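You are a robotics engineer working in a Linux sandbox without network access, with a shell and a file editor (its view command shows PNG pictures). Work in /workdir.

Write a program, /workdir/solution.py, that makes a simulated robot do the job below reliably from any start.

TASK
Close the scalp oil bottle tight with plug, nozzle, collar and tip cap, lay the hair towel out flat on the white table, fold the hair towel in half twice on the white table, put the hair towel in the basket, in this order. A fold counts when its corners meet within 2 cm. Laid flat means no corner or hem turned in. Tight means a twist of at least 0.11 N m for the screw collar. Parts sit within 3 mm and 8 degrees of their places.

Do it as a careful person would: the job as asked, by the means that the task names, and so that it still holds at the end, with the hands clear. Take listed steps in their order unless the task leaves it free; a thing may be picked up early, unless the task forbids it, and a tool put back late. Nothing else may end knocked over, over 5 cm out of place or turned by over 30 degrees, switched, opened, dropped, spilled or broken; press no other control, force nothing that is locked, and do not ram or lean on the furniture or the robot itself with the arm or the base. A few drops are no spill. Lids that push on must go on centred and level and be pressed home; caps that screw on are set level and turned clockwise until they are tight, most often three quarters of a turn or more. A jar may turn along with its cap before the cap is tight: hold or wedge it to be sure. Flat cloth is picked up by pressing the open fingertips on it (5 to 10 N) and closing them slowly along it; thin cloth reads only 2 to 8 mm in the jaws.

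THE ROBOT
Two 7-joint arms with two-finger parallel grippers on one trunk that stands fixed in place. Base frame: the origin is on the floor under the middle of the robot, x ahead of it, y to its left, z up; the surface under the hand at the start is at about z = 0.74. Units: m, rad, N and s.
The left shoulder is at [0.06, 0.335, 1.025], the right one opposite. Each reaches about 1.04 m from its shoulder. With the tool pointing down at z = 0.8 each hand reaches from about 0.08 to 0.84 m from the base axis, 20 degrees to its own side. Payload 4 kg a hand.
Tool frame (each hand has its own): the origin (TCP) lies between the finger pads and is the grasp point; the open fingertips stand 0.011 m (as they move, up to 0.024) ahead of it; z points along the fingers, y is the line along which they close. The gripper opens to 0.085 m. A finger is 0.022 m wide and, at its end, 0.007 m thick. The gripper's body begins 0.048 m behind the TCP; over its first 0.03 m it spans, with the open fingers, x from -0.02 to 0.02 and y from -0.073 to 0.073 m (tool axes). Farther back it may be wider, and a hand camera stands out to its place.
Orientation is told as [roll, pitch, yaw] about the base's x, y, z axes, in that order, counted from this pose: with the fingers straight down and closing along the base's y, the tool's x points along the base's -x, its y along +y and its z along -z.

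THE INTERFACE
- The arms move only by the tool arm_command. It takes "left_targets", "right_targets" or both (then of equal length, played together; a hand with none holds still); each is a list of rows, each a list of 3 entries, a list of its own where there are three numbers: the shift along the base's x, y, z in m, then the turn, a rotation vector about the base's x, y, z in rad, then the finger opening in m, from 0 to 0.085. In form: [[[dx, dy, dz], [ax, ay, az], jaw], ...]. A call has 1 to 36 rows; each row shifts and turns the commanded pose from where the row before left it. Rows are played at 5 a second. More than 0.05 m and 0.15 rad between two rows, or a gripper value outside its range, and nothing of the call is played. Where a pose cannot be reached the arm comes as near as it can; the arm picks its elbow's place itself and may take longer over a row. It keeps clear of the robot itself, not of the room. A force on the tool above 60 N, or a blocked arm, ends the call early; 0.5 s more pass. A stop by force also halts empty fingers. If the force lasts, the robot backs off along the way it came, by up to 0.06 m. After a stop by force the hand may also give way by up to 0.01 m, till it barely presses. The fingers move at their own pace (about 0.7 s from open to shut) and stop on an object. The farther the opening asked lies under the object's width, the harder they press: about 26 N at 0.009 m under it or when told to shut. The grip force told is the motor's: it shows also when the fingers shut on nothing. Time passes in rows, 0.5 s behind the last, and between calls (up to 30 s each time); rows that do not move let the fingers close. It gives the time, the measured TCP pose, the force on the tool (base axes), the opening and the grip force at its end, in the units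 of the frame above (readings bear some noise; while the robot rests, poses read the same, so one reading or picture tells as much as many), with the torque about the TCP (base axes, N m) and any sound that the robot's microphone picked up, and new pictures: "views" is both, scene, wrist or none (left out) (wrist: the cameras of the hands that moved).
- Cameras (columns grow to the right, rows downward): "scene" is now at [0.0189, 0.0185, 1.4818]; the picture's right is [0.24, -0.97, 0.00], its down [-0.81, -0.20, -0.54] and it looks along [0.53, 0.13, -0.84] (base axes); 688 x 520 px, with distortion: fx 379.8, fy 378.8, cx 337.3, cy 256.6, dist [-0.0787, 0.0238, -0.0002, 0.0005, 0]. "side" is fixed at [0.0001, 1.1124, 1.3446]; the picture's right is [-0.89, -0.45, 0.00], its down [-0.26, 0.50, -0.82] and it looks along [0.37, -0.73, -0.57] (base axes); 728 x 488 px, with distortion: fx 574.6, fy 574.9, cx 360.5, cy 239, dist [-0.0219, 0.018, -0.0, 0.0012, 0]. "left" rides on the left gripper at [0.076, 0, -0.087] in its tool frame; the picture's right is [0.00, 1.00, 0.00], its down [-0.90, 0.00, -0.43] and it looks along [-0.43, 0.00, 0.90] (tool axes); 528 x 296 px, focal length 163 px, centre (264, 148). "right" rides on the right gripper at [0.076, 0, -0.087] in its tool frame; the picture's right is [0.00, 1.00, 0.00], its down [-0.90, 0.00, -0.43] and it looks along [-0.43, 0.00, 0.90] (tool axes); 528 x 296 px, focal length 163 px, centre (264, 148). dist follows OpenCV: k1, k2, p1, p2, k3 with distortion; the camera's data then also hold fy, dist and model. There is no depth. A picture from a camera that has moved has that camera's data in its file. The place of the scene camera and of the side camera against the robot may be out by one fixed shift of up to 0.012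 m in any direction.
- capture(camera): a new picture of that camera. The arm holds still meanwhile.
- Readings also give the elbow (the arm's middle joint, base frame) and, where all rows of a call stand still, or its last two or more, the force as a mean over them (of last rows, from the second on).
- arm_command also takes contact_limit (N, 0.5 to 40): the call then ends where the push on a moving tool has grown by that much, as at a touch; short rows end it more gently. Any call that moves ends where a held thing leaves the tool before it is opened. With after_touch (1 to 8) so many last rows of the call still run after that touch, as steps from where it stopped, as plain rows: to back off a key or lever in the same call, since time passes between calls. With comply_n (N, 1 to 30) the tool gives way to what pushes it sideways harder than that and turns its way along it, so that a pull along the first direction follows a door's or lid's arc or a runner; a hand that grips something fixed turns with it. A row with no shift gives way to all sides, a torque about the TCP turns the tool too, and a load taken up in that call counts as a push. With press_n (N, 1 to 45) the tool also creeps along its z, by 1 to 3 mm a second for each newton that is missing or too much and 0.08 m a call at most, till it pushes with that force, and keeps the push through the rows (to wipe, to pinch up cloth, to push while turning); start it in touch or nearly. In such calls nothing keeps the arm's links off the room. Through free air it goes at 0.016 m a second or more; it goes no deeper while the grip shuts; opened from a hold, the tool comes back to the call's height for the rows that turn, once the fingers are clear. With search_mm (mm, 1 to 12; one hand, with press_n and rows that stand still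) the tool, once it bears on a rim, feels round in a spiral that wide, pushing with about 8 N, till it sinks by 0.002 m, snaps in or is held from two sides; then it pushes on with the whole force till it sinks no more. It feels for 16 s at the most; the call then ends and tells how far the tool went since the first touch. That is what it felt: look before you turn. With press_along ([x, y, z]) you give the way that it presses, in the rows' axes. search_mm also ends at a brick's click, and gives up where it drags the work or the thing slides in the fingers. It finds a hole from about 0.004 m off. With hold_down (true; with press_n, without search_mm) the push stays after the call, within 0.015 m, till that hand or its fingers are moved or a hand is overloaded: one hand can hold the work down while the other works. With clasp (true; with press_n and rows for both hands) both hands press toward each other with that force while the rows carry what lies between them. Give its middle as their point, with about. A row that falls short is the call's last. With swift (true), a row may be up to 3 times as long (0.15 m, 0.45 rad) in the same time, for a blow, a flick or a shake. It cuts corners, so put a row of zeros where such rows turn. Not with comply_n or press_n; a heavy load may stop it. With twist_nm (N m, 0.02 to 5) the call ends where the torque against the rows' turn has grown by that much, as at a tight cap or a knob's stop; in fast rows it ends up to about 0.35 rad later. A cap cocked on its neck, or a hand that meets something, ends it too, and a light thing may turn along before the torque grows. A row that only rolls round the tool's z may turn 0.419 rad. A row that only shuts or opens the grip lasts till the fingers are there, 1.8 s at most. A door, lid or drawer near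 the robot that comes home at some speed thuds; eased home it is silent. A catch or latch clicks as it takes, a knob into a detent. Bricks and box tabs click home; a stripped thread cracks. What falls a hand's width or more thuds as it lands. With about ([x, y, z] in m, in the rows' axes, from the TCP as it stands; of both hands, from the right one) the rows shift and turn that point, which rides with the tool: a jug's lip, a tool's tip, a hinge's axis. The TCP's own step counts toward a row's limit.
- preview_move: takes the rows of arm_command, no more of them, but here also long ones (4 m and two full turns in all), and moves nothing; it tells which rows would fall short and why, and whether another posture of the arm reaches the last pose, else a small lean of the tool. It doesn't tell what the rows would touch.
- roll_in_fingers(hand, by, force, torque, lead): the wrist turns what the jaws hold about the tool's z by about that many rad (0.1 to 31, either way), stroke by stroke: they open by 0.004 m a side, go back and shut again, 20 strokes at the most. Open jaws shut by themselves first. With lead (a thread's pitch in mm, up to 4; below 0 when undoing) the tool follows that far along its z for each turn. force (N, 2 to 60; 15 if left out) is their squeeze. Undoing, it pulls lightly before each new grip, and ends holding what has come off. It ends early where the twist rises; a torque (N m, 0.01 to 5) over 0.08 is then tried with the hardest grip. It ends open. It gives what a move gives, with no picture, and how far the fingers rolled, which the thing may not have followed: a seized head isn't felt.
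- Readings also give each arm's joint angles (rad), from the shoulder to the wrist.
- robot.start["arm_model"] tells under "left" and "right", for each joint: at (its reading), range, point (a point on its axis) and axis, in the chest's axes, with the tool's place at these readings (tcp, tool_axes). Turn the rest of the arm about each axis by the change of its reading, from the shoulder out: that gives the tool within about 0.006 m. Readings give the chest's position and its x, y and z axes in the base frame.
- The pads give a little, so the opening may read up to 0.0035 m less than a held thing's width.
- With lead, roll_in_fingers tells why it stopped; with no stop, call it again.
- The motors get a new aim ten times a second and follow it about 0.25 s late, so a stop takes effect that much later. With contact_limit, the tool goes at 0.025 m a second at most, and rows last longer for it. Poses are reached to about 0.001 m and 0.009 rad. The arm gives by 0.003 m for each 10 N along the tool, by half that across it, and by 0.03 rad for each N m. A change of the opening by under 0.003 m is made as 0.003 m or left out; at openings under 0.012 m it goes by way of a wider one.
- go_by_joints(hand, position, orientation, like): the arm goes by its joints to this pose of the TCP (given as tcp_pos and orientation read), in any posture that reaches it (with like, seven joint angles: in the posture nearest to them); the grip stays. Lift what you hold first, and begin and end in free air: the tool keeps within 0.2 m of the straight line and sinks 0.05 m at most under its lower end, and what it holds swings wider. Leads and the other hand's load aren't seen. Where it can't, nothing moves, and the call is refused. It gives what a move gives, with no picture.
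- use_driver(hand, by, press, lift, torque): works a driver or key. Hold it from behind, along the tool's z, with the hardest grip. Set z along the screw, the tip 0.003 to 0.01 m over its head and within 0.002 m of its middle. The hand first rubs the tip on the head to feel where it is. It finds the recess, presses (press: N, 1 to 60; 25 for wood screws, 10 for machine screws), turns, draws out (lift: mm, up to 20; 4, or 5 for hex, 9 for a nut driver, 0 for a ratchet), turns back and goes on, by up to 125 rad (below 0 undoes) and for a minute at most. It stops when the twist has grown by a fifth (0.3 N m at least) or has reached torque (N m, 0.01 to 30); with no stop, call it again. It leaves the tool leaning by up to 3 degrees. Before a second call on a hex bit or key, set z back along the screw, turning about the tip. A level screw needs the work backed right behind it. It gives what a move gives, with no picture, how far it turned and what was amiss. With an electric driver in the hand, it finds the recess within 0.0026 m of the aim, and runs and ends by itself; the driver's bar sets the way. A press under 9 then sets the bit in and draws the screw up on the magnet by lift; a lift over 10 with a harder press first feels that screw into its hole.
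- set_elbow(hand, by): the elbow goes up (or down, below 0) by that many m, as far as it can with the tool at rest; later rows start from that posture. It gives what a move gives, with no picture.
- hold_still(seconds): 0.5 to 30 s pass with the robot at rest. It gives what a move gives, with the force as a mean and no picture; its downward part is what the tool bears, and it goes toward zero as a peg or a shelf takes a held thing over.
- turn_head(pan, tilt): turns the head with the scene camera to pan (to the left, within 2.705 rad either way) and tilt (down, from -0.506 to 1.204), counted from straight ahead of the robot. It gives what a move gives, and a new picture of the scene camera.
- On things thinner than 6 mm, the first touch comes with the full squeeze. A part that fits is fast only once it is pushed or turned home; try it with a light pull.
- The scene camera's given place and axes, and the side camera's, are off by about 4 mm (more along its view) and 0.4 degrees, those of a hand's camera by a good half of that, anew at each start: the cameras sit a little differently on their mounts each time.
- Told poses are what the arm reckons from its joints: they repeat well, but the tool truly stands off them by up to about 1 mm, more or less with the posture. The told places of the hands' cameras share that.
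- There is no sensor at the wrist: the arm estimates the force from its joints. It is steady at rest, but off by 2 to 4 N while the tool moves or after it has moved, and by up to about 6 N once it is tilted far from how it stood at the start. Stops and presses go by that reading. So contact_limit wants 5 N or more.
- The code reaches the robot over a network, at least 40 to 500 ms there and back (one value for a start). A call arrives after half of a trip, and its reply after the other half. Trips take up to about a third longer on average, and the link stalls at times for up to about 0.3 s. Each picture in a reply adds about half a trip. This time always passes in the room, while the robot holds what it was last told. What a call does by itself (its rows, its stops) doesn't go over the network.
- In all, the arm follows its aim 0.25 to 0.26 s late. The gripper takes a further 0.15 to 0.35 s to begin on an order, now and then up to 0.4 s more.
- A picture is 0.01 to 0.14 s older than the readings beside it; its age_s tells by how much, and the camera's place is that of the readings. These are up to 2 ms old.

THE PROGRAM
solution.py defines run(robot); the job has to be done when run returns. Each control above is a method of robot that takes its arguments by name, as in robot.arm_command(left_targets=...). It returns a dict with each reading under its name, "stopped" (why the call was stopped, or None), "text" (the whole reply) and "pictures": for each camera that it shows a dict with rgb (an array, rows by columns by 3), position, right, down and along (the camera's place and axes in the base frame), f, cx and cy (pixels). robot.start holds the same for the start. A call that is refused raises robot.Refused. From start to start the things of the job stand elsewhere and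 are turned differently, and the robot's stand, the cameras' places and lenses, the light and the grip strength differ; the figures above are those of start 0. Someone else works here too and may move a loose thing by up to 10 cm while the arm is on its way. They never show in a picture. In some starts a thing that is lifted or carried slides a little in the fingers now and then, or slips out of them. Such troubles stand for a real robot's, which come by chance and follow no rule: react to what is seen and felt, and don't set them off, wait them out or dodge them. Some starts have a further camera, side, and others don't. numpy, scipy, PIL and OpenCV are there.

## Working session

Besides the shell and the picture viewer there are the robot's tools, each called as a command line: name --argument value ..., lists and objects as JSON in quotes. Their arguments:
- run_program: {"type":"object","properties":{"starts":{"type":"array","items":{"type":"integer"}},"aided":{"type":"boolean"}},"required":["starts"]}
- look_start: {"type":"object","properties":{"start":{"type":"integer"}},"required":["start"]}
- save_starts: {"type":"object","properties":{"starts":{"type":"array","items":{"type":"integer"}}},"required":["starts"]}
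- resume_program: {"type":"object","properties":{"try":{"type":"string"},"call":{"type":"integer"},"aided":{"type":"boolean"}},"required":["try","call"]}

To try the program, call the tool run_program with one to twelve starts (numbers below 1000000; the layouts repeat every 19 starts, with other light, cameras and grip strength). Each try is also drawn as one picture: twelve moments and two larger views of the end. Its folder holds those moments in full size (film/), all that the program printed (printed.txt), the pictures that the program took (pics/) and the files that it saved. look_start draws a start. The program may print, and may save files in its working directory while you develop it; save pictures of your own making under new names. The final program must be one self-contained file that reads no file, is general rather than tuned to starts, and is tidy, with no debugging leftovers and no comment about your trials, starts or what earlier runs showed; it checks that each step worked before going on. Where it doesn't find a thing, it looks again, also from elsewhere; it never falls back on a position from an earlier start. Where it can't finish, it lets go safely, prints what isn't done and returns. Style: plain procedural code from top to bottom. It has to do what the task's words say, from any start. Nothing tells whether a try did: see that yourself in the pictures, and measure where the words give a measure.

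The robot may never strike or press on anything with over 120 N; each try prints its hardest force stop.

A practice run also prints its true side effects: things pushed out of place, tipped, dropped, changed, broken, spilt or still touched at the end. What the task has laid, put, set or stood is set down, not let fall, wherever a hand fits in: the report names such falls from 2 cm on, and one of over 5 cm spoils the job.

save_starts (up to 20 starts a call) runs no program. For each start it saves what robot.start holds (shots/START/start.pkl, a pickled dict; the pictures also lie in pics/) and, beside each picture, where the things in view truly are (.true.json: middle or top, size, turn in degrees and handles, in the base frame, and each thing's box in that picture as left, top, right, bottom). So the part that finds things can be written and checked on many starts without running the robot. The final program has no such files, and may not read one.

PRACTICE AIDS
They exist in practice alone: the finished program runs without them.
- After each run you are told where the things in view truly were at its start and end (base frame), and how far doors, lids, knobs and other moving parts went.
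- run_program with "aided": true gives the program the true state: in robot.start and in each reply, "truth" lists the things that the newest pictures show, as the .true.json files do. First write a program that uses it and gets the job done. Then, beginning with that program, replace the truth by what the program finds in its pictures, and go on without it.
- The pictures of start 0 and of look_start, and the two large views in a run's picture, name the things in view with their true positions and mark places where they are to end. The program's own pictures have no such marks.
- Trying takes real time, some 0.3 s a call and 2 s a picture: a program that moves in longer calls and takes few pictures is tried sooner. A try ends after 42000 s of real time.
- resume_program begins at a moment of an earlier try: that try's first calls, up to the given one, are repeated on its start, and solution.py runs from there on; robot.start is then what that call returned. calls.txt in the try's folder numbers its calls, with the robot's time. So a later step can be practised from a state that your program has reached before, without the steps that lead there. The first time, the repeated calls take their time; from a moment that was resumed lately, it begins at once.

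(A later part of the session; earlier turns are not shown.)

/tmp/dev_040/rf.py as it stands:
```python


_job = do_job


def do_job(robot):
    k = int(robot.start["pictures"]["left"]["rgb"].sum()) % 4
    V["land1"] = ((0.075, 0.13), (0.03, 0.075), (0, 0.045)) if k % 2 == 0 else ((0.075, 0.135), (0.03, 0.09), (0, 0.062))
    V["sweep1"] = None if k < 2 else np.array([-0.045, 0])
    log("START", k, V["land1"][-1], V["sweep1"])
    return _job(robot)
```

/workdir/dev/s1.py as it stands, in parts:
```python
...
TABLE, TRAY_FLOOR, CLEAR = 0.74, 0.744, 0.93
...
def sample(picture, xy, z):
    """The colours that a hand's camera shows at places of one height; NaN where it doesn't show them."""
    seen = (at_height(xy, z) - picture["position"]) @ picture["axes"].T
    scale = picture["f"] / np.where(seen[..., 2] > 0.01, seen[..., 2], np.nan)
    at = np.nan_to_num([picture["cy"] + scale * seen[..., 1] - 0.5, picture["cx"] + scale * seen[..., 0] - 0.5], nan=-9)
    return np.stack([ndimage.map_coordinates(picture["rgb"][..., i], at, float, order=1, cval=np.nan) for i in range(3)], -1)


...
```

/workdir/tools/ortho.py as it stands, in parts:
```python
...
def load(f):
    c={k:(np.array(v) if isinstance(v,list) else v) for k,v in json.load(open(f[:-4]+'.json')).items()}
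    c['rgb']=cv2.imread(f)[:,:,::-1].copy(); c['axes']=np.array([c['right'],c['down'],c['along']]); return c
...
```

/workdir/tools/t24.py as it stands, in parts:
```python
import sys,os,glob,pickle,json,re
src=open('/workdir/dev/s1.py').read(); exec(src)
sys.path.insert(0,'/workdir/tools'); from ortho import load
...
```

```bash
cd /workdir; ls runs | grep 052; cat tools/t32.py
```

```text
052_start57
052_start58
052_start60
052_start61
052_start63
052_start65
052_start66
052_start67
052_start69
052_start70
052_start72
052_start74
import sys,re,glob,json,numpy as np
J=lambda a:json.dumps(np.round(a).astype(int).tolist()).replace(' ','')
for d in sorted(glob.glob('runs/%s_start*'%sys.argv[1]),key=lambda s:int(s.split('start')[1])):
    L=open(d+'/log.txt').read().split('\n'); acts=[]; last=None; out=[]; order=None; prev=None
    for i,l in enumerate(L):
        m=re.search(r'(look \d+|PINCHED|LANDED|LEFT)(?: (\w+) tcp (\[.*?\]) w ([\d.]+))? [\d.]+ (\[\[.*?\]\])',l)
        if m: last=np.array(json.loads(m.group(5)))
        if l.startswith('ACTION'): acts.append({'tip':'T','diagonal':'D'}.get(l.split()[1]) or ('N' if l.split()[2]=='0.0' else 'L')+('' if l.split()[3]=='True' else '?'))
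        for k in ('MISSED','RECOVER','SPOILT','CAP','STOP'):
            if l.startswith(k): acts.append(k)
        if l.startswith('FLAT') and last is not None:
            acts.append('FLAT@%.0f'%float(l.split()[1]))
            mid=last.mean(0); key=[(p[1]>mid[1],p[0]>mid[0]) for p in last]
            order=[key.index(k) for k in ((True,True),(True,False),(False,False),(False,True))]
        if l.startswith('FOLD'): acts.append(l[3:5]+re.sub(r'\s+',',',L[i+1][9:].replace('0.','')))
        if last is None or order is None: continue
        c=last[order]
        if l.startswith('FOLD1'): out.append('\n     F1 L%s R%s'%(J((c[1]-c[0])[:2]),J((c[2]-c[3])[:2])))
        if m and m.group(2):
            t=np.array(json.loads(m.group(3))); w=float(m.group(4))*1000; tag=m.group(2); e=(c-c[0])[1:,:2]
            if m.group(1)=='PINCHED': out.append('\n     %s w%.1f z%s'%(tag,w,J((c[:,2]-t[2])[2 if tag=='F2' else 0:])))
            if m.group(1)=='LANDED': out.append('land w%.1f '%w+('tcp%s'%J(t[:2]-c[0,:2]) if tag=='F2' else 'z%s'%J(c[:,2]-t[2])))
            if m.group(1)=='LEFT':
                out.append('-> x%s y%s z%s =%d'%(J(e[:,0]),J(e[:,1]),J(c[:,2]-740),round(np.linalg.norm(c[:,None,:2]-c[:,:2],axis=2).max())))
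                if tag!='F2': out.append('  dx%s dy%s'%(J((e-prev)[:,0]),J((e-prev)[:,1])))
                prev=e
    print(d.split('start')[1],L[0][6:],' '.join(acts),' '.join(out))
```

```bash
cd /workdir; for s in 57 58 60 61 63 65 66 67 69 70 72 74; do echo "== $s"; grep -E "^ACTION|   quad|^FLAT|MISSED|RECOVER|^STOP" runs/052_start$s/log.txt | sed -n '1,/^FLAT/p' | sed -E 's/.*tips/tips/' | cut -c1-260 | tail -n +5; done
```

```text
== 57
tips [([0.323, -0.023], 0.88), ([0.78, 0.293], 0.94), ([0.582, 0.299], 1.73), ([0.364, 0.235], 1.73)] hems [(-1.6, 0.152), (-1.4, 0.085), (-0.2, 0.079)]
ACTION hem 0.0 False 0.079 0.03
tips [([0.375, -0.042], 0.84), ([0.703, -0.059], 2.29), ([0.788, 0.23], 1.76), ([0.341, 0.234], 1.78)] hems [(-1.6, 0.027), (0.1, 0.048)]
ACTION hem -1.6 True 0.027 0.001
tips [([0.344, -0.018], 1.76), ([0.791, -0.004], 1.72), ([0.773, 0.279], 1.75), ([0.336, 0.264], 1.61)] hems [(1.6, 0.022), (-3.1, 0.021), (-1.5, 0.022), (0.0, 0.016)]
FLAT 184.8
== 58
tips [([0.319, -0.118], 0.54), ([0.787, 0.183], 0.62), ([0.35, 0.136], 1.7)] hems [(-1.5, 0.05), (-0.1, 0.099)]
ACTION hem 0.0 False 0.099 0.036
STOP 104.7 stopped in row 9 (right hand): the held thing left the tool; the commanded pose is now the measured one stopped in row 9 (right hand): the held thing left the tool; the commanded pose is now the measured one
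tips [([0.352, -0.13], 0.48), ([0.719, -0.138], 1.78), ([0.785, 0.121], 1.87), ([0.339, 0.126], 1.77)] hems [(2.9, 0.075), (-1.6, 0.031), (0.1, 0.103)]
ACTION hem -1.6 True 0.031 0.002
tips [([0.328, -0.101], 1.73), ([0.776, -0.104], 1.74), ([0.78, 0.176], 1.67), ([0.334, 0.185], 1.62)] hems [(1.6, 0.018), (3.1, 0.02), (-1.6, 0.009), (-0.0, 0.012)]
FLAT 183.5
== 60
tips [([0.325, -0.076], 0.81), ([0.784, 0.231], 0.7), ([0.361, 0.185], 1.77)] hems [(-1.5, 0.07), (-0.1, 0.076)]
ACTION hem 0.0 False 0.076 0.028
tips [([0.373, -0.103], 1.73), ([0.786, 0.164], 1.85), ([0.341, 0.17], 1.8)] hems [(-1.6, 0.036), (0.1, 0.03)]
ACTION hem -1.6 True 0.036 0.002
tips [([0.336, -0.052], 1.79), ([0.784, -0.052], 1.74), ([0.781, 0.23], 1.76), ([0.336, 0.233], 1.64)] hems [(1.6, 0.018), (-3.1, 0.021), (-1.6, 0.012), (0.0, 0.015)]
FLAT 177.2
== 61
tips [([0.32, 0.018], 0.49), ([0.775, 0.334], 0.97), ([0.341, 0.266], 1.74)] hems [(-1.4, 0.05), (-0.1, 0.112)]
ACTION hem 0.0 False 0.112 0.043
tips [([0.356, 0.015], 0.47), ([0.784, 0.276], 1.86), ([0.333, 0.266], 1.8)] hems [(-1.5, 0.043), (0.1, 0.108)]
ACTION hem -1.6 True 0.043 -0.004
tips [([0.346, 0.043], 1.69), ([0.794, 0.067], 1.74), ([0.776, 0.349], 1.7), ([0.335, 0.329], 1.65)] hems [(1.6, 0.018), (-3.1, 0.019), (-1.5, 0.016), (0.0, 0.011)]
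FLAT 179.6
== 63
tips [([0.323, -0.023], 0.65), ([0.781, 0.282], 0.65), ([0.562, 0.3], 1.93), ([0.343, 0.238], 1.71)] hems [(-1.7, 0.127), (-0.1, 0.089)]
ACTION hem 0.0 False 0.089 0.03
tips [([0.379, -0.037], 0.75), ([0.786, 0.016], 2.29), ([0.768, 0.226], 1.91), ([0.35, 0.235], 1.73)] hems [(-3.1, 0.118), (-1.6, 0.057), (0.1, 0.056)]
ACTION diagonal
STOP 136.4 stopped in row 15 (left hand): the arm was blocked (arm near the other arm); the commanded pose is now the measured one left hand out of reach, approached as far as the arm can: row 15 (row 15: the arm would meet the other arm; short by 0.011 m and 
MISSED
tips [([0.38, -0.036], 0.79), ([0.786, 0.016], 2.29), ([0.769, 0.225], 1.91), ([0.349, 0.235], 1.74)] hems [(-3.1, 0.119), (-1.6, 0.056), (0.1, 0.054)]
ACTION diagonal
STOP 156.6 stopped in row 15 (left hand): the arm was blocked (arm near the other arm); the commanded pose is now the measured one left hand out of reach, approached as far as the arm can: row 15 (row 15: the arm would meet the other arm; short by 0.011 m and 
MISSED
tips [([0.379, -0.037], 0.76), ([0.785, 0.013], 2.29), ([0.768, 0.226], 1.9), ([0.349, 0.234], 1.73)] hems [(-3.1, 0.116), (-1.6, 0.056), (0.1, 0.056)]
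ACTION tip
tips [([0.333, 0.013], 1.64), ([0.789, 0.3], 1.0)] hems []
ACTION diagonal
tips [([0.323, -0.019], 0.47), ([0.823, 0.219], 0.81), ([0.571, 0.355], 1.71), ([0.373, 0.261], 1.79)] hems [(-2.1, 0.04), (-0.2, 0.061)]
ACTION hem 0.0 False 0.061 0.007
STOP 256.8 stopped in row 8 (right hand): the held thing left the tool; the commanded pose is now the measured one stops so far: 2 stopped in row 8 (right hand): the held thing left the tool; the commanded pose is now the measured one
tips [([0.33, -0.043], 0.69), ([0.775, 0.009], 2.23), ([0.785, 0.222], 1.69), ([0.335, 0.242], 1.74)] hems [(3.1, 0.102), (-1.6, 0.018), (-0.0, 0.051)]
ACTION hem -1.6 True 0.018 -0.002
tips [([0.332, -0.001], 1.65), ([0.783, -0.004], 1.74), ([0.778, 0.285], 1.72), ([0.332, 0.287], 1.63)] hems [(1.6, 0.018), (-3.1, 0.013), (-1.6, 0.011), (-0.0, 0.008)]
FLAT 343.8
== 65
STOP 60.6 stopped in row 7 (left hand): the held thing left the tool; the commanded pose is now the measured one stopped in row 7 (left hand): the held thing left the tool; the commanded pose is now the measured one
tips [([0.324, -0.066], 0.78), ([0.796, 0.21], 1.37), ([0.551, 0.264], 1.72), ([0.349, 0.186], 1.74)] hems [(-1.8, 0.064), (-0.1, 0.091)]
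ACTION hem 0.0 False 0.091 0.038
tips [([0.379, -0.099], 1.16), ([0.791, -0.041], 2.18), ([0.767, 0.159], 1.9), ([0.352, 0.177], 1.73)] hems [(-3.0, 0.121), (-1.6, 0.062), (0.1, 0.034)]
ACTION diagonal
STOP 162.7 stopped in row 27 (right hand): the held thing left the tool; the commanded pose is now the measured one stopped in row 27 (right hand): the held thing left the tool; the commanded pose is now the measured one
RECOVER
tips [([0.49, -0.071], 1.93), ([0.735, 0.116], 2.18), ([0.772, 0.222], 1.64), ([0.375, 0.008], 1.61)] hems [(1.0, 0.173)]
ACTION tip
tips [([0.784, 0.228], 1.46), ([0.319, -0.022], 1.69)] hems []
ACTION diagonal
tips [([0.338, -0.077], 0.92), ([0.784, 0.21], 1.02), ([0.537, 0.315], 1.69), ([0.345, 0.179], 1.71)] hems [(-2.0, 0.047), (-0.0, 0.077)]
ACTION hem 0.0 False 0.077 0.035
tips [([0.363, -0.101], 1.1), ([0.781, 0.01], 1.65), ([0.785, 0.14], 1.69), ([0.341, 0.175], 1.8)] hems [(1.8, 0.063), (3.1, 0.166), (-1.6, 0.026), (0.1, 0.041)]
ACTION hem -1.6 True 0.026 0.003
tips [([0.333, -0.051], 1.65), ([0.782, -0.053], 1.74), ([0.777, 0.234], 1.77), ([0.332, 0.233], 1.61)] hems [(1.6, 0.017), (-3.1, 0.019), (-1.6, 0.011), (0.0, 0.012)]
FLAT 356.8
== 66
tips [([0.313, -0.063], 0.49), ([0.786, 0.236], 0.84), ([0.352, 0.184], 1.71)] hems [(-1.5, 0.049), (-0.2, 0.11)]
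ACTION hem 0.0 False 0.11 0.041
tips [([0.359, -0.081], 0.6), ([0.723, -0.062], 2.24), ([0.793, 0.153], 1.74), ([0.336, 0.184], 1.7)] hems [(2.8, 0.122), (0.1, 0.085)]
ACTION diagonal
tips [([0.374, -0.065], 1.39), ([0.783, 0.207], 2.05), ([0.779, 0.267], 1.7), ([0.582, 0.296], 1.7), ([0.334, 0.208], 1.74)] hems [(2.2, 0.072), (-3.1, 0.25), (-1.7, 0.117), (0.1, 0.033)]
ACTION hem 0.0 True 0.033 0.015
tips [([0.346, -0.067], 1.79), ([0.742, -0.094], 1.68), ([0.769, 0.2], 1.72), ([0.337, 0.202], 1.75)] hems [(1.5, 0.063), (3.1, 0.017), (-1.6, 0.037), (0.0, 0.04)]
ACTION hem -1.6 True 0.037 0.016
tips [([0.351, -0.05], 1.77), ([0.796, -0.052], 1.71), ([0.799, 0.237], 1.73), ([0.351, 0.236], 1.69)] hems [(1.6, 0.017), (3.1, 0.015), (-1.6, 0.01), (-0.0, 0.015)]
FLAT 261.3
== 67
STOP 63.5 stopped in row 8 (left hand): the held thing left the tool; the commanded pose is now the measured one stopped in row 8 (left hand): the held thing left the tool; the commanded pose is now the measured one
tips [([0.333, 0.014], 1.27), ([0.775, 0.346], 0.65), ([0.565, 0.312], 1.77), ([0.365, 0.242], 1.73)] hems [(-1.3, 0.076), (-0.1, 0.103)]
ACTION hem 0.0 False 0.103 0.061
tips [([0.37, 0.022], 1.14), ([0.788, 0.292], 1.73), ([0.342, 0.268], 1.8)] hems [(-1.5, 0.033), (0.1, 0.074)]
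ACTION hem -1.6 True 0.033 0.002
tips [([0.33, 0.047], 1.73), ([0.777, 0.046], 1.75), ([0.777, 0.332], 1.68), ([0.331, 0.335], 1.6)] hems [(1.6, 0.016), (3.1, 0.015), (-1.6, 0.009), (-0.0, 0.012)]
FLAT 176.5
== 69
tips [([0.335, -0.078], 0.82), ([0.78, 0.241], 0.9), ([0.347, 0.183], 1.68)] hems [(-1.4, 0.049), (-0.0, 0.073)]
ACTION hem 0.0 False 0.073 0.029
tips [([0.358, -0.083], 0.85), ([0.697, -0.085], 2.3), ([0.789, 0.187], 1.76), ([0.337, 0.18], 1.7)] hems [(-1.6, 0.024), (0.1, 0.068)]
ACTION hem -1.6 True 0.024 -0.004
tips [([0.336, -0.047], 1.73), ([0.771, -0.046], 2.17), ([0.786, 0.234], 1.71), ([0.337, 0.24], 1.61)] hems [(1.6, 0.044), (3.1, 0.047), (-1.6, 0.01), (-0.0, 0.01)]
ACTION hem 0.0 True 0.01 0.004
tips [([0.336, -0.073], 1.7), ([0.76, -0.078], 1.65), ([0.765, 0.22], 1.69), ([0.336, 0.217], 1.7)] hems [(1.6, 0.032), (3.1, 0.017), (-1.6, 0.027), (0.0, 0.009)]
ACTION hem -1.6 True 0.027 0.019
tips [([0.345, -0.049], 1.71), ([0.793, -0.05], 1.67), ([0.796, 0.236], 1.75), ([0.351, 0.24], 1.67)] hems [(1.6, 0.011), (3.1, 0.014), (-1.6, 0.012), (-0.0, 0.013)]
FLAT 265.6
== 70
tips [([0.336, 0.013], 0.8), ([0.786, 0.33], 0.66), ([0.556, 0.333], 2.01), ([0.348, 0.276], 1.74)] hems [(-1.4, 0.07), (-0.0, 0.074)]
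ACTION hem 0.0 False 0.074 0.028
tips [([0.383, 0.007], 1.56), ([0.784, 0.075], 2.28), ([0.763, 0.289], 1.91), ([0.342, 0.282], 1.77)] hems [(-3.0, 0.111), (-1.6, 0.053), (0.1, 0.026)]
ACTION diagonal
MISSED
STOP 143.0 stopped in row 4 (left hand): the arm was blocked (arm near the other arm); the commanded pose is now the measured one stops so far: 1 stopped in row 4 (left hand): the arm was blocked (arm near the other arm); the commanded pose is now the measured
STOP 144.0 stopped in row 1 (left hand): the arm was blocked (arm near the other arm); the commanded pose is now the measured one stops so far: 2 stopped in row 1 (left hand): the arm was blocked (arm near the other arm); the commanded pose is now the measured
tips [([0.382, 0.007], 1.55), ([0.784, 0.073], 2.28), ([0.764, 0.288], 1.92), ([0.341, 0.281], 1.78)] hems [(-3.0, 0.112), (-1.6, 0.053), (0.1, 0.026)]
ACTION diagonal
STOP 163.0 stopped in row 15 (left hand): the arm was blocked (arm near the other arm); the commanded pose is now the measured one stops so far: 3 stopped in row 15 (left hand): the arm was blocked (arm near the other arm); the commanded pose is now the measur
MISSED
tips [([0.382, 0.007], 1.58), ([0.786, 0.077], 2.26), ([0.763, 0.289], 1.91), ([0.341, 0.281], 1.77)] hems [(-3.0, 0.112), (-1.6, 0.053), (0.2, 0.027)]
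ACTION tip
tips [([0.346, 0.12], 1.76), ([0.528, 0.083], 1.9), ([0.791, 0.326], 1.69), ([0.727, 0.363], 2.18)] hems [(-2.1, 0.24)]
ACTION diagonal
tips [([0.358, 0.025], 0.85), ([0.782, 0.318], 1.22), ([0.593, 0.395], 1.84), ([0.351, 0.288], 1.64)] hems [(2.2, 0.113), (-2.0, 0.109), (0.0, 0.066)]
ACTION hem 0.0 False 0.066 0.028
tips [([0.352, 0.006], 1.0), ([0.785, 0.091], 1.57), ([0.783, 0.252], 1.77), ([0.339, 0.28], 1.68)] hems [(1.8, 0.052), (-3.1, 0.147), (-1.6, 0.028), (0.0, 0.046)]
ACTION hem -1.6 True 0.028 0.003
tips [([0.338, 0.047], 1.68), ([0.787, 0.042], 1.72), ([0.781, 0.329], 1.72), ([0.338, 0.33], 1.59)] hems [(1.6, 0.016), (-3.1, 0.016), (-1.6, 0.013), (0.0, 0.014)]
FLAT 342.0
== 72
tips [([0.333, 0.07], 0.85), ([0.629, 0.182], 1.78), ([0.789, 0.378], 0.84), ([0.351, 0.334], 1.75)] hems [(-1.5, 0.046), (-0.1, 0.065)]
ACTION hem 0.0 False 0.065 0.026
tips [([0.356, 0.045], 1.68), ([0.668, 0.03], 2.25), ([0.784, 0.303], 1.89), ([0.338, 0.327], 1.75)] hems [(-1.6, 0.026), (0.1, 0.018)]
ACTION hem -1.6 True 0.026 0.001
tips [([0.331, 0.092], 1.74), ([0.781, 0.088], 1.74), ([0.779, 0.373], 1.75), ([0.333, 0.378], 1.63)] hems [(1.6, 0.02), (-3.1, 0.019), (-1.6, 0.011), (-0.0, 0.013)]
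FLAT 198.5
== 74
tips [([0.43, 0.012], 0.96), ([0.876, 0.336], 0.99), ([0.451, 0.257], 1.68)] hems [(-1.4, 0.051), (-0.1, 0.093)]
ACTION hem 0.0 False 0.093 0.045
tips [([0.463, -0.001], 0.78), ([0.884, 0.278], 1.79), ([0.438, 0.266], 1.8)] hems [(-1.5, 0.032), (0.1, 0.074)]
ACTION hem -1.6 True 0.032 0.002
tips [([0.429, 0.046], 1.72), ([0.88, 0.043], 1.78), ([0.879, 0.327], 1.78), ([0.435, 0.332], 1.69)] hems [(1.6, 0.022), (-3.1, 0.023), (-1.6, 0.014), (-0.0, 0.014)]
FLAT 178.7
```

```bash
cd /workdir; python3 tools/t32.py 052 | cut -c1-250 | awk '/^[0-9]/{print; n=0; next} {n++; if(n<=4) print}'
```

```text
57 12 0.012 0.03 T D N? L FLAT@185 STOP D1[224,297,219,308],0056 D2[231,148,221,158],0071 
     F1 L[0,15] R[-4,17] 
     F2 w7.3 z[-5,-8] land w5.3 tcp[30,-23] -> x[0,3,14] y[14,8,2] z[3,11,16,21] =18 
     C w17.1 z[-26,-14,13,25] land w14.3 z[-33,-27,14,25] -> x[-10,-8,-8] y[8,7,-6] z[3,8,15,22] =14   dx[-10,-11,-22] dy[-6,-1,-8] 
     D w14.8 z[-27,-17,10,39] land w13.7 z[-25,-15,22,28] -> x[2,0,2] y[15,10,-3] z[3,8,14,23] =18   dx[12,8,10] dy[7,3,3] 
58 17 0.009 0.03 T D N? STOP L FLAT@184 D1[224,299,221,303],0068 D2[234,15,224,152],0067 
     F1 L[-2,10] R[-4,11] 
     F2 w7.5 z[-3,-11] land w6.8 tcp[26,-28] -> x[-3,0,5] y[11,12,7] z[3,9,17,22] =12 
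     C w16.1 z[-23,-5,20,37] land w14.0 z[-22,-2,20,33] -> x[-5,-2,1] y[10,11,2] z[3,9,15,21] =11   dx[-2,-2,-4] dy[-1,-1,-5] 
     D w15.6 z[-12,-7,19,27] land w12.7 z[-12,-5,25,26] -> x[4,7,9] y[18,18,10] z[3,4,10,18] =19   dx[9,9,8] dy[8,7,8] 
60 8 0.012 0.024 T D N? L FLAT@177 D1[225,296,219,307],007 D2[229,151,224,156],0075 
     F1 L[2,14] R[-6,15] 
     F2 w7.1 z[-6,-5] land w5.2 tcp[31,-17] -> x[2,6,7] y[15,13,3] z[3,5,16,22] =15 
     D w17.6 z[-29,-19,11,29] land w13.2 z[-32,-21,13,32] -> x[0,8,4] y[13,14,-1] z[3,8,18,23] =16   dx[-2,2,-3] dy[-2,1,-4] 
     E w17.6 z[-24,-24,4,44] land w16.4 z[-22,-19,7,50] -> x[-6,1,-4] y[11,12,-3] z[3,7,17,22] =16   dx[-6,-7,-8] dy[-2,-2,-2] 
61 14 0.012 0.03 T D N? L FLAT@180 D1[224,296,22,306],0057 D2[23,148,227,157],0079 SPOILT 
     F1 L[0,11] R[-4,14] 
     F2 w6.8 z[-6,-8] land w5.2 tcp[26,-27] -> x[-2,1,-2] y[12,5,-5] z[3,8,17,21] =17 
     E w16.8 z[-16,-9,8,11] land w13.7 z[-24,-4,11,12] -> x[-13,-8,-17] y[13,6,-10] z[3,6,16,19] =23   dx[-11,-9,-15] dy[1,1,-5] 
     A w14.8 z[-20,-8,13,14] land w12.3 z[-24,-6,9,11] -> x[-20,-18,-22] y[12,3,-13] z[3,3,13,16] =26   dx[-7,-10,-5] dy[-1,-3,-3] 
63 16 0.012 0.03 T D N? D STOP MISSED D STOP MISSED T D N? STOP L FLAT@344 D1[225,296,221,31,],0063 T D N? L FLAT@563 CAP 
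     F1 L[2,13] R[-3,19]
65 8 0.012 0.024 T D STOP N? D STOP RECOVER T D N? L FLAT@357 D1[224,298,22,304],0061 D2[224,153,223,154],0078 CAP STOP 
     F1 L[0,12] R[0,16] 
     F2 w7.1 z[-3,-23] land w4.8 tcp[25,-27] -> x[1,1,4] y[11,14,-14] z[3,8,13,22] =28 
     D w18.3 z[-23,5,14,25] land w16.8 z[-16,1,12,16] -> x[4,5,5] y[10,14,-5] z[4,8,13,22] =19   dx[3,4,1] dy[-1,0,9] 
     E w16.4 z[-17,0,5,41]
66 1 0.009 0.024 T D N? D N L FLAT@261 D1[225,3,223,301],0048 D2[24,151,226,158],0083 CAP STOP 
     F1 L[-6,3] R[-3,11] 
     F2 w6.8 z[3,-8] land w6.8 tcp[22,-22] -> x[-6,-1,-1] y[4,26,18] z[3,9,8,19] =26 
     B w13.0 z[-28,-20,0,13] land w12.2 z[-25,-13,5,17] -> x[-8,0,-2] y[6,32,19] z[3,6,4,16] =32   dx[-2,1,-1] dy[2,6,1] 
     C w17.3 z[-30,-9,7,26] land w15.8 z[-33,-8,3,28] -> x[-7,-2,-6] y[2,27,11] z[3,10,7,18] =27   dx[1,-2,-4] dy[-4,-5,-8] 
67 3 0.009 0.024 T D STOP N? L FLAT@176 D1[219,298,224,298],0042 D2[23,15,231,16,],0126 
     F1 L[-5,3] R[2,6] 
     F2 w5.5 z[10,-8] land w5.3 tcp[23,-31] -> x[-6,-2,-11] y[3,11,-14] z[3,9,16,19] =27 
     D w16.8 z[-25,-14,18,26] land w13.6 z[-23,-9,11,27] -> x[-5,-1,-5] y[4,11,-12] z[3,9,15,20] =23   dx[1,1,6] dy[1,0,2] 
     E w15.6 z[-9,0,12,12] land w14.0 z[-14,5,10,9] -> x[-13,-13,-18] y[1,5,-20] z[3,8,14,19] =27   dx[-8,-12,-13] dy[-3,-6,-8] 
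69 13 0.009 0.03 T D N? L N L FLAT@266 STOP D1[224,298,222,301],0036 D2[228,15,228,154],0073 CAP STOP 
     F1 L[-2,7] R[-4,10] 
     F2 w7.6 z[3,-25] land w6.4 tcp[26,-31] -> x[-2,1,3] y[7,10,2] z[3,10,16,27] =10 
     D w14.4 z[-25,-8,9,31] land w13.6 z[-23,-2,11,32] -> x[-4,-2,-2] y[6,9,-3] z[3,10,16,23] =12   dx[-2,-3,-5] dy[-1,-1,-5] 
     E w16.0 z[-19,-8,3,29] land w13.2 z[-28,-1,8,28] -> x[-15,-16,-14] y[13,10,-1] z[3,7,14,19] =20   dx[-11,-14,-12] dy[7,1,2] 
70 13 0.009 0.03 T D N? D MISSED STOP STOP D STOP MISSED T D N? L FLAT@342 D1[222,298,221,3,],0045 D2[227,151,224,153],0071 CAP 
     F1 L[-2,6] R[0,10] 
     F2 w6.8 z[6,-26] land w6.8 tcp[25,-37] -> x[-1,1,-1] y[6,12,-6] z[3,9,18,23] =18 
     D w18.4 z[-21,-9,8,28] land w14.4 z[-23,-8,6,30] -> x[-2,-5,-5] y[6,14,-4] z[3,9,15,23] =18   dx[-1,-6,-4] dy[0,2,2] 
     E w17.7 z[-14,2,5,11] land w16.0 z[-15,0,7,12] -> x[3,1,-1] y[10,15,-4] z[3,9,15,22] =19   dx[5,6,4] dy[4,1,0] 
72 15 0.009 0.03 T D N? L FLAT@198 D1[226,297,219,306],0063 D2[228,15,222,158],0064 
     F1 L[2,14] R[-6,14] 
     F2 w6.8 z[-6,-5] land w5.5 tcp[28,-32] -> x[2,3,9] y[14,7,1] z[3,8,17,22] =15 
     A w14.7 z[-27,-6,5,35] land w14.1 z[-32,-5,1,33] -> x[-5,-6,-4] y[14,9,-3] z[3,8,16,21] =17   dx[-7,-9,-13] dy[0,2,-4] 
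     B w14.3 z[-21,-17,-4,29] land w13.2 z[-20,-11,8,38] -> x[1,2,3] y[22,15,-1] z[3,7,15,20] =23   dx[6,8,7] dy[8,6,2] 
74 18 0.012 0.03 T D N? L FLAT@179 D1[224,298,222,305],0066 D2[228,147,221,154],0075 SPOILT 
     F1 L[-4,9] R[-4,11] 
     F2 w6.0 z[-4,-23] land w6.0 tcp[22,-30] -> x[-4,-1,-1] y[8,7,-9] z[3,9,16,30] =17 
     D w16.1 z[-29,-21,8,37] land w12.0 z[-29,-21,7,34] -> x[-6,-3,-5] y[3,5,-12] z[3,9,18,29] =17   dx[-2,-2,-4] dy[-5,-2,-3] 
     E w14.4 z[-23,-10,3,4] land w13.7 z[-22,-6,6,2] -> x[-16,-16,-23] y[9,7,-12] z[3,4,12,21] =26   dx[-10,-13,-18] dy[6,2,0] 
```

```bash
cd /workdir; cat dev/rf.py; ls runs/041_start*/close_0.npz; python3 -c "
import numpy as np,glob
d=np.load(glob.glob('runs/041_start*/close_0.npz')[0],allow_pickle=True)
for k in d: print(k,d[k].shape, d[k] if d[k].size<20 else '')
"; ls runs/052_start57/pics | head -100 | tr '\n' ' '; cat tools/mont.py
```

```text
_job, _stow, _pinch, _look = do_job, stow, pinch, look_at_towel


def look_at_towel(robot, folds):
    out = _look(robot, folds)
    if count[0] in (1, 2, 3, 4):
        where(robot, "scene")
    return out


def close_up(robot, xy, tag):
    move(robot, "right", level_pose("right", (*xy, TABLE + 0.11), -np.pi / 2), views="wrist")
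    p = now["pictures"]["right"]
    np.savez_compressed("close_%s.npz" % tag, rgb=p["rgb"].astype(np.float16), position=p["position"], axes=p["axes"], f=p["f"], cx=p["cx"], cy=p["cy"], corners=corners("close " + tag), xy=xy)


def stow(robot, outline):
    if not V.get("nudged"):
        V["nudged"] = True
        k = V["k"]
        corner = four_corners(outline)[3]
        move(robot, "left", aside("left"))
        xy = corner + [0.02, -0.075]
        move(robot, "right", level_pose("right", (*xy, TABLE + 0.19), -np.pi / 2), jaw=0)
        close_up(robot, xy, "0")
        h = (0.02, 0.016, 0.012)[k % 3]
        at = corner + ([0.03, -0.035] if k < 3 else [0.03, -0.065])
        for tag, by in (("1", (0, 0.008)), ("2", (-0.008, 0)), ("3", (0.008, -0.008))):
            low = level_pose("right", (*at, TABLE + h + tips_ahead(0)), -np.pi / 2)
            move(robot, "right", shifted(low, dz=0.03), low, step=0.015)
            show("nudge %s h %.3f k %d" % (tag, h, k), "right")
            move(robot, "right", shifted(low, *by), shifted(low, *by), shifted(low, *by, 0.03), step=0.004)
            close_up(robot, xy, tag)
        outline = look_at_towel(robot, 2)
    return _stow(robot, outline)


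def do_job(robot):
    V["k"] = int(robot.start["pictures"]["left"]["rgb"].sum()) % 6
    V["cap"] = 5400
    log("START", V["k"])
    try:
        return _job(robot)
    except TimeoutError:
        log("CAP")
        return 0
runs/041_start20/close_0.npz
runs/041_start23/close_0.npz
runs/041_start29/close_0.npz
runs/041_start38/close_0.npz
runs/041_start40/close_0.npz
runs/041_start43/close_0.npz
runs/041_start45/close_0.npz
runs/041_start49/close_0.npz
runs/041_start52/close_0.npz
runs/041_start54/close_0.npz
runs/041_start55/close_0.npz
runs/041_start56/close_0.npz
rgb (296, 528, 3) 
position (3,) [0.37008547 0.27795669 0.93664215]
axes (3, 3) [[ 1.000e+00 -1.000e-04  4.500e-03]
 [-2.100e-03 -9.035e-01  4.287e-01]
 [ 4.000e-03 -4.287e-01 -9.035e-01]]
f () 163.0
cx () 264.0
cy () 148.0
corners (4, 3) [[0.349 0.281 0.757]
 [0.349 0.282 0.749]
 [0.352 0.268 0.743]
 [0.354 0.266 0.761]]
xy (2,) [0.36920512 0.20427587]
000_left.json 000_left.png 000_right.json 000_right.png 000_scene.json 000_scene.png 000_side.json 000_side.png 001_left.json 001_left.png 001_right.json 001_right.png 003_left.json 003_left.png 003_right.json 003_right.png 005_left.json 005_left.png 020_left.json 020_left.png 020_right.json 020_right.png 022_left.json 022_left.png 022_right.json 022_right.png 035_left.json 035_left.png 035_right.json 035_right.png 037_left.json 037_left.png 037_right.json 037_right.png 052_left.json 052_left.png 052_right.json 052_right.png 056_left.json 056_left.png 056_right.json 056_right.png 072_left.json 072_left.png 072_right.json 072_right.png 073_left.json 073_left.png 073_right.json 073_right.png 082_left.json 082_left.png 082_right.json 082_right.png 083_left.json 083_left.png 083_right.json 083_right.png 088_left.json 088_left.png 088_right.json 088_right.png 089_left.json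 089_left.png 089_right.json 089_right.png 093_right.json 093_right.png 095_left.json 095_left.png 095_right.json 095_right.png 098_right.json 098_right.png 101_right.json 101_right.png 102_left.json 102_left.png 102_right.json 102_right.png 104_left.json 104_left.png 105_right.json 105_right.png 109_right.json 109_right.png 114_right.json 114_right.png 118_right.json 118_right.png 119_left.json 119_left.png 119_right.json 119_right.png 120_left.json 120_left.png 121_right.json 121_right.png 125_right.json 125_right.png import cv2,sys,numpy as np,argparse
a=argparse.ArgumentParser(); a.add_argument('files',nargs='+'); a.add_argument('-c',type=int,default=3); a.add_argument('-s',type=float,default=1); a.add_argument('-x',default=None); a.add_argument('-o',default='v/a.png')
a=a.parse_args()
ims=[]
for f in a.files:
    im=cv2.imread(f)
    if a.x:
        l,t,r,b=map(int,a.x.split(',')); im=im[t:b,l:r]
    im=cv2.resize(im,None,fx=a.s,fy=a.s,interpolation=cv2.INTER_CUBIC if a.s>1 else cv2.INTER_AREA)
    p=f.split('/'); cv2.putText(im,(p[1] if len(p)>2 else '')+' '+p[-1][:-4],(3,12),0,0.42,(0,0,255),1)
    ims.append(im)
H=max(i.shape[0] for i in ims); W=max(i.shape[1] for i in ims)
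ims=[cv2.copyMakeBorder(i,0,H-i.shape[0],0,W-i.shape[1],0) for i in ims]
c=min(a.c,len(ims))
while len(ims)%c: ims.append(ims[0]*0)
cv2.imwrite(a.o,np.vstack([np.hstack(ims[j:j+c]) for j in range(0,len(ims),c)]))
```

```bash
cd /workdir; cat > tools/t33.py <<'E'
import sys,glob,numpy as np,cv2
sys.path.insert(0,'dev')
exec(open('dev/s1.py').read())
log=lambda *a:None
ims=[]
for f in sorted(glob.glob('runs/041_start*/close_0.npz')):
    d=dict(np.load(f)); d['rgb']=d['rgb'].astype(float)
    c=d['corners']; top=c[c[:,2].argmax()]
    mid=top[:2]+[0.025,-0.015]; cell=0.0003; st=np.arange(-0.05,0.05,cell)
    xy=np.stack(np.meshgrid(mid[0]-st,mid[1]-st,indexing='ij'),-1)
    im=np.nan_to_num(sample(d,xy,TABLE+0.02))
    g=im[...,1]; lo,hi=np.percentile(g[:200,200:],50)*0.5,np.percentile(g[:200,200:],50)*1.3
    im=((im-lo)/(hi-lo)*255).clip(0,255)[...,1].astype(np.uint8); im=cv2.cvtColor(im,cv2.COLOR_GRAY2BGR)
    for p,col in zip(c[np.argsort(c[:,2])],[(255,0,0),(0,255,0),(0,255,255),(0,0,255)]):
        q=d['position']+(p-d['position'])*(TABLE+0.02-d['position'][2])/(p[2]-d['position'][2])
        cv2.circle(im,tuple(int(v) for v in ((mid-q[:2]+0.05)/cell)[::-1]),3,col,-1)
    cv2.putText(im,f.split('/')[1],(3,12),0,0.42,(0,0,255),1)
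    ims.append(im)
cv2.imwrite('v/a.png',np.vstack([np.hstack(ims[j:j+4]) for j in range(0,12,4)]))
E
python3 tools/t33.py
```

```text
(no output)
```

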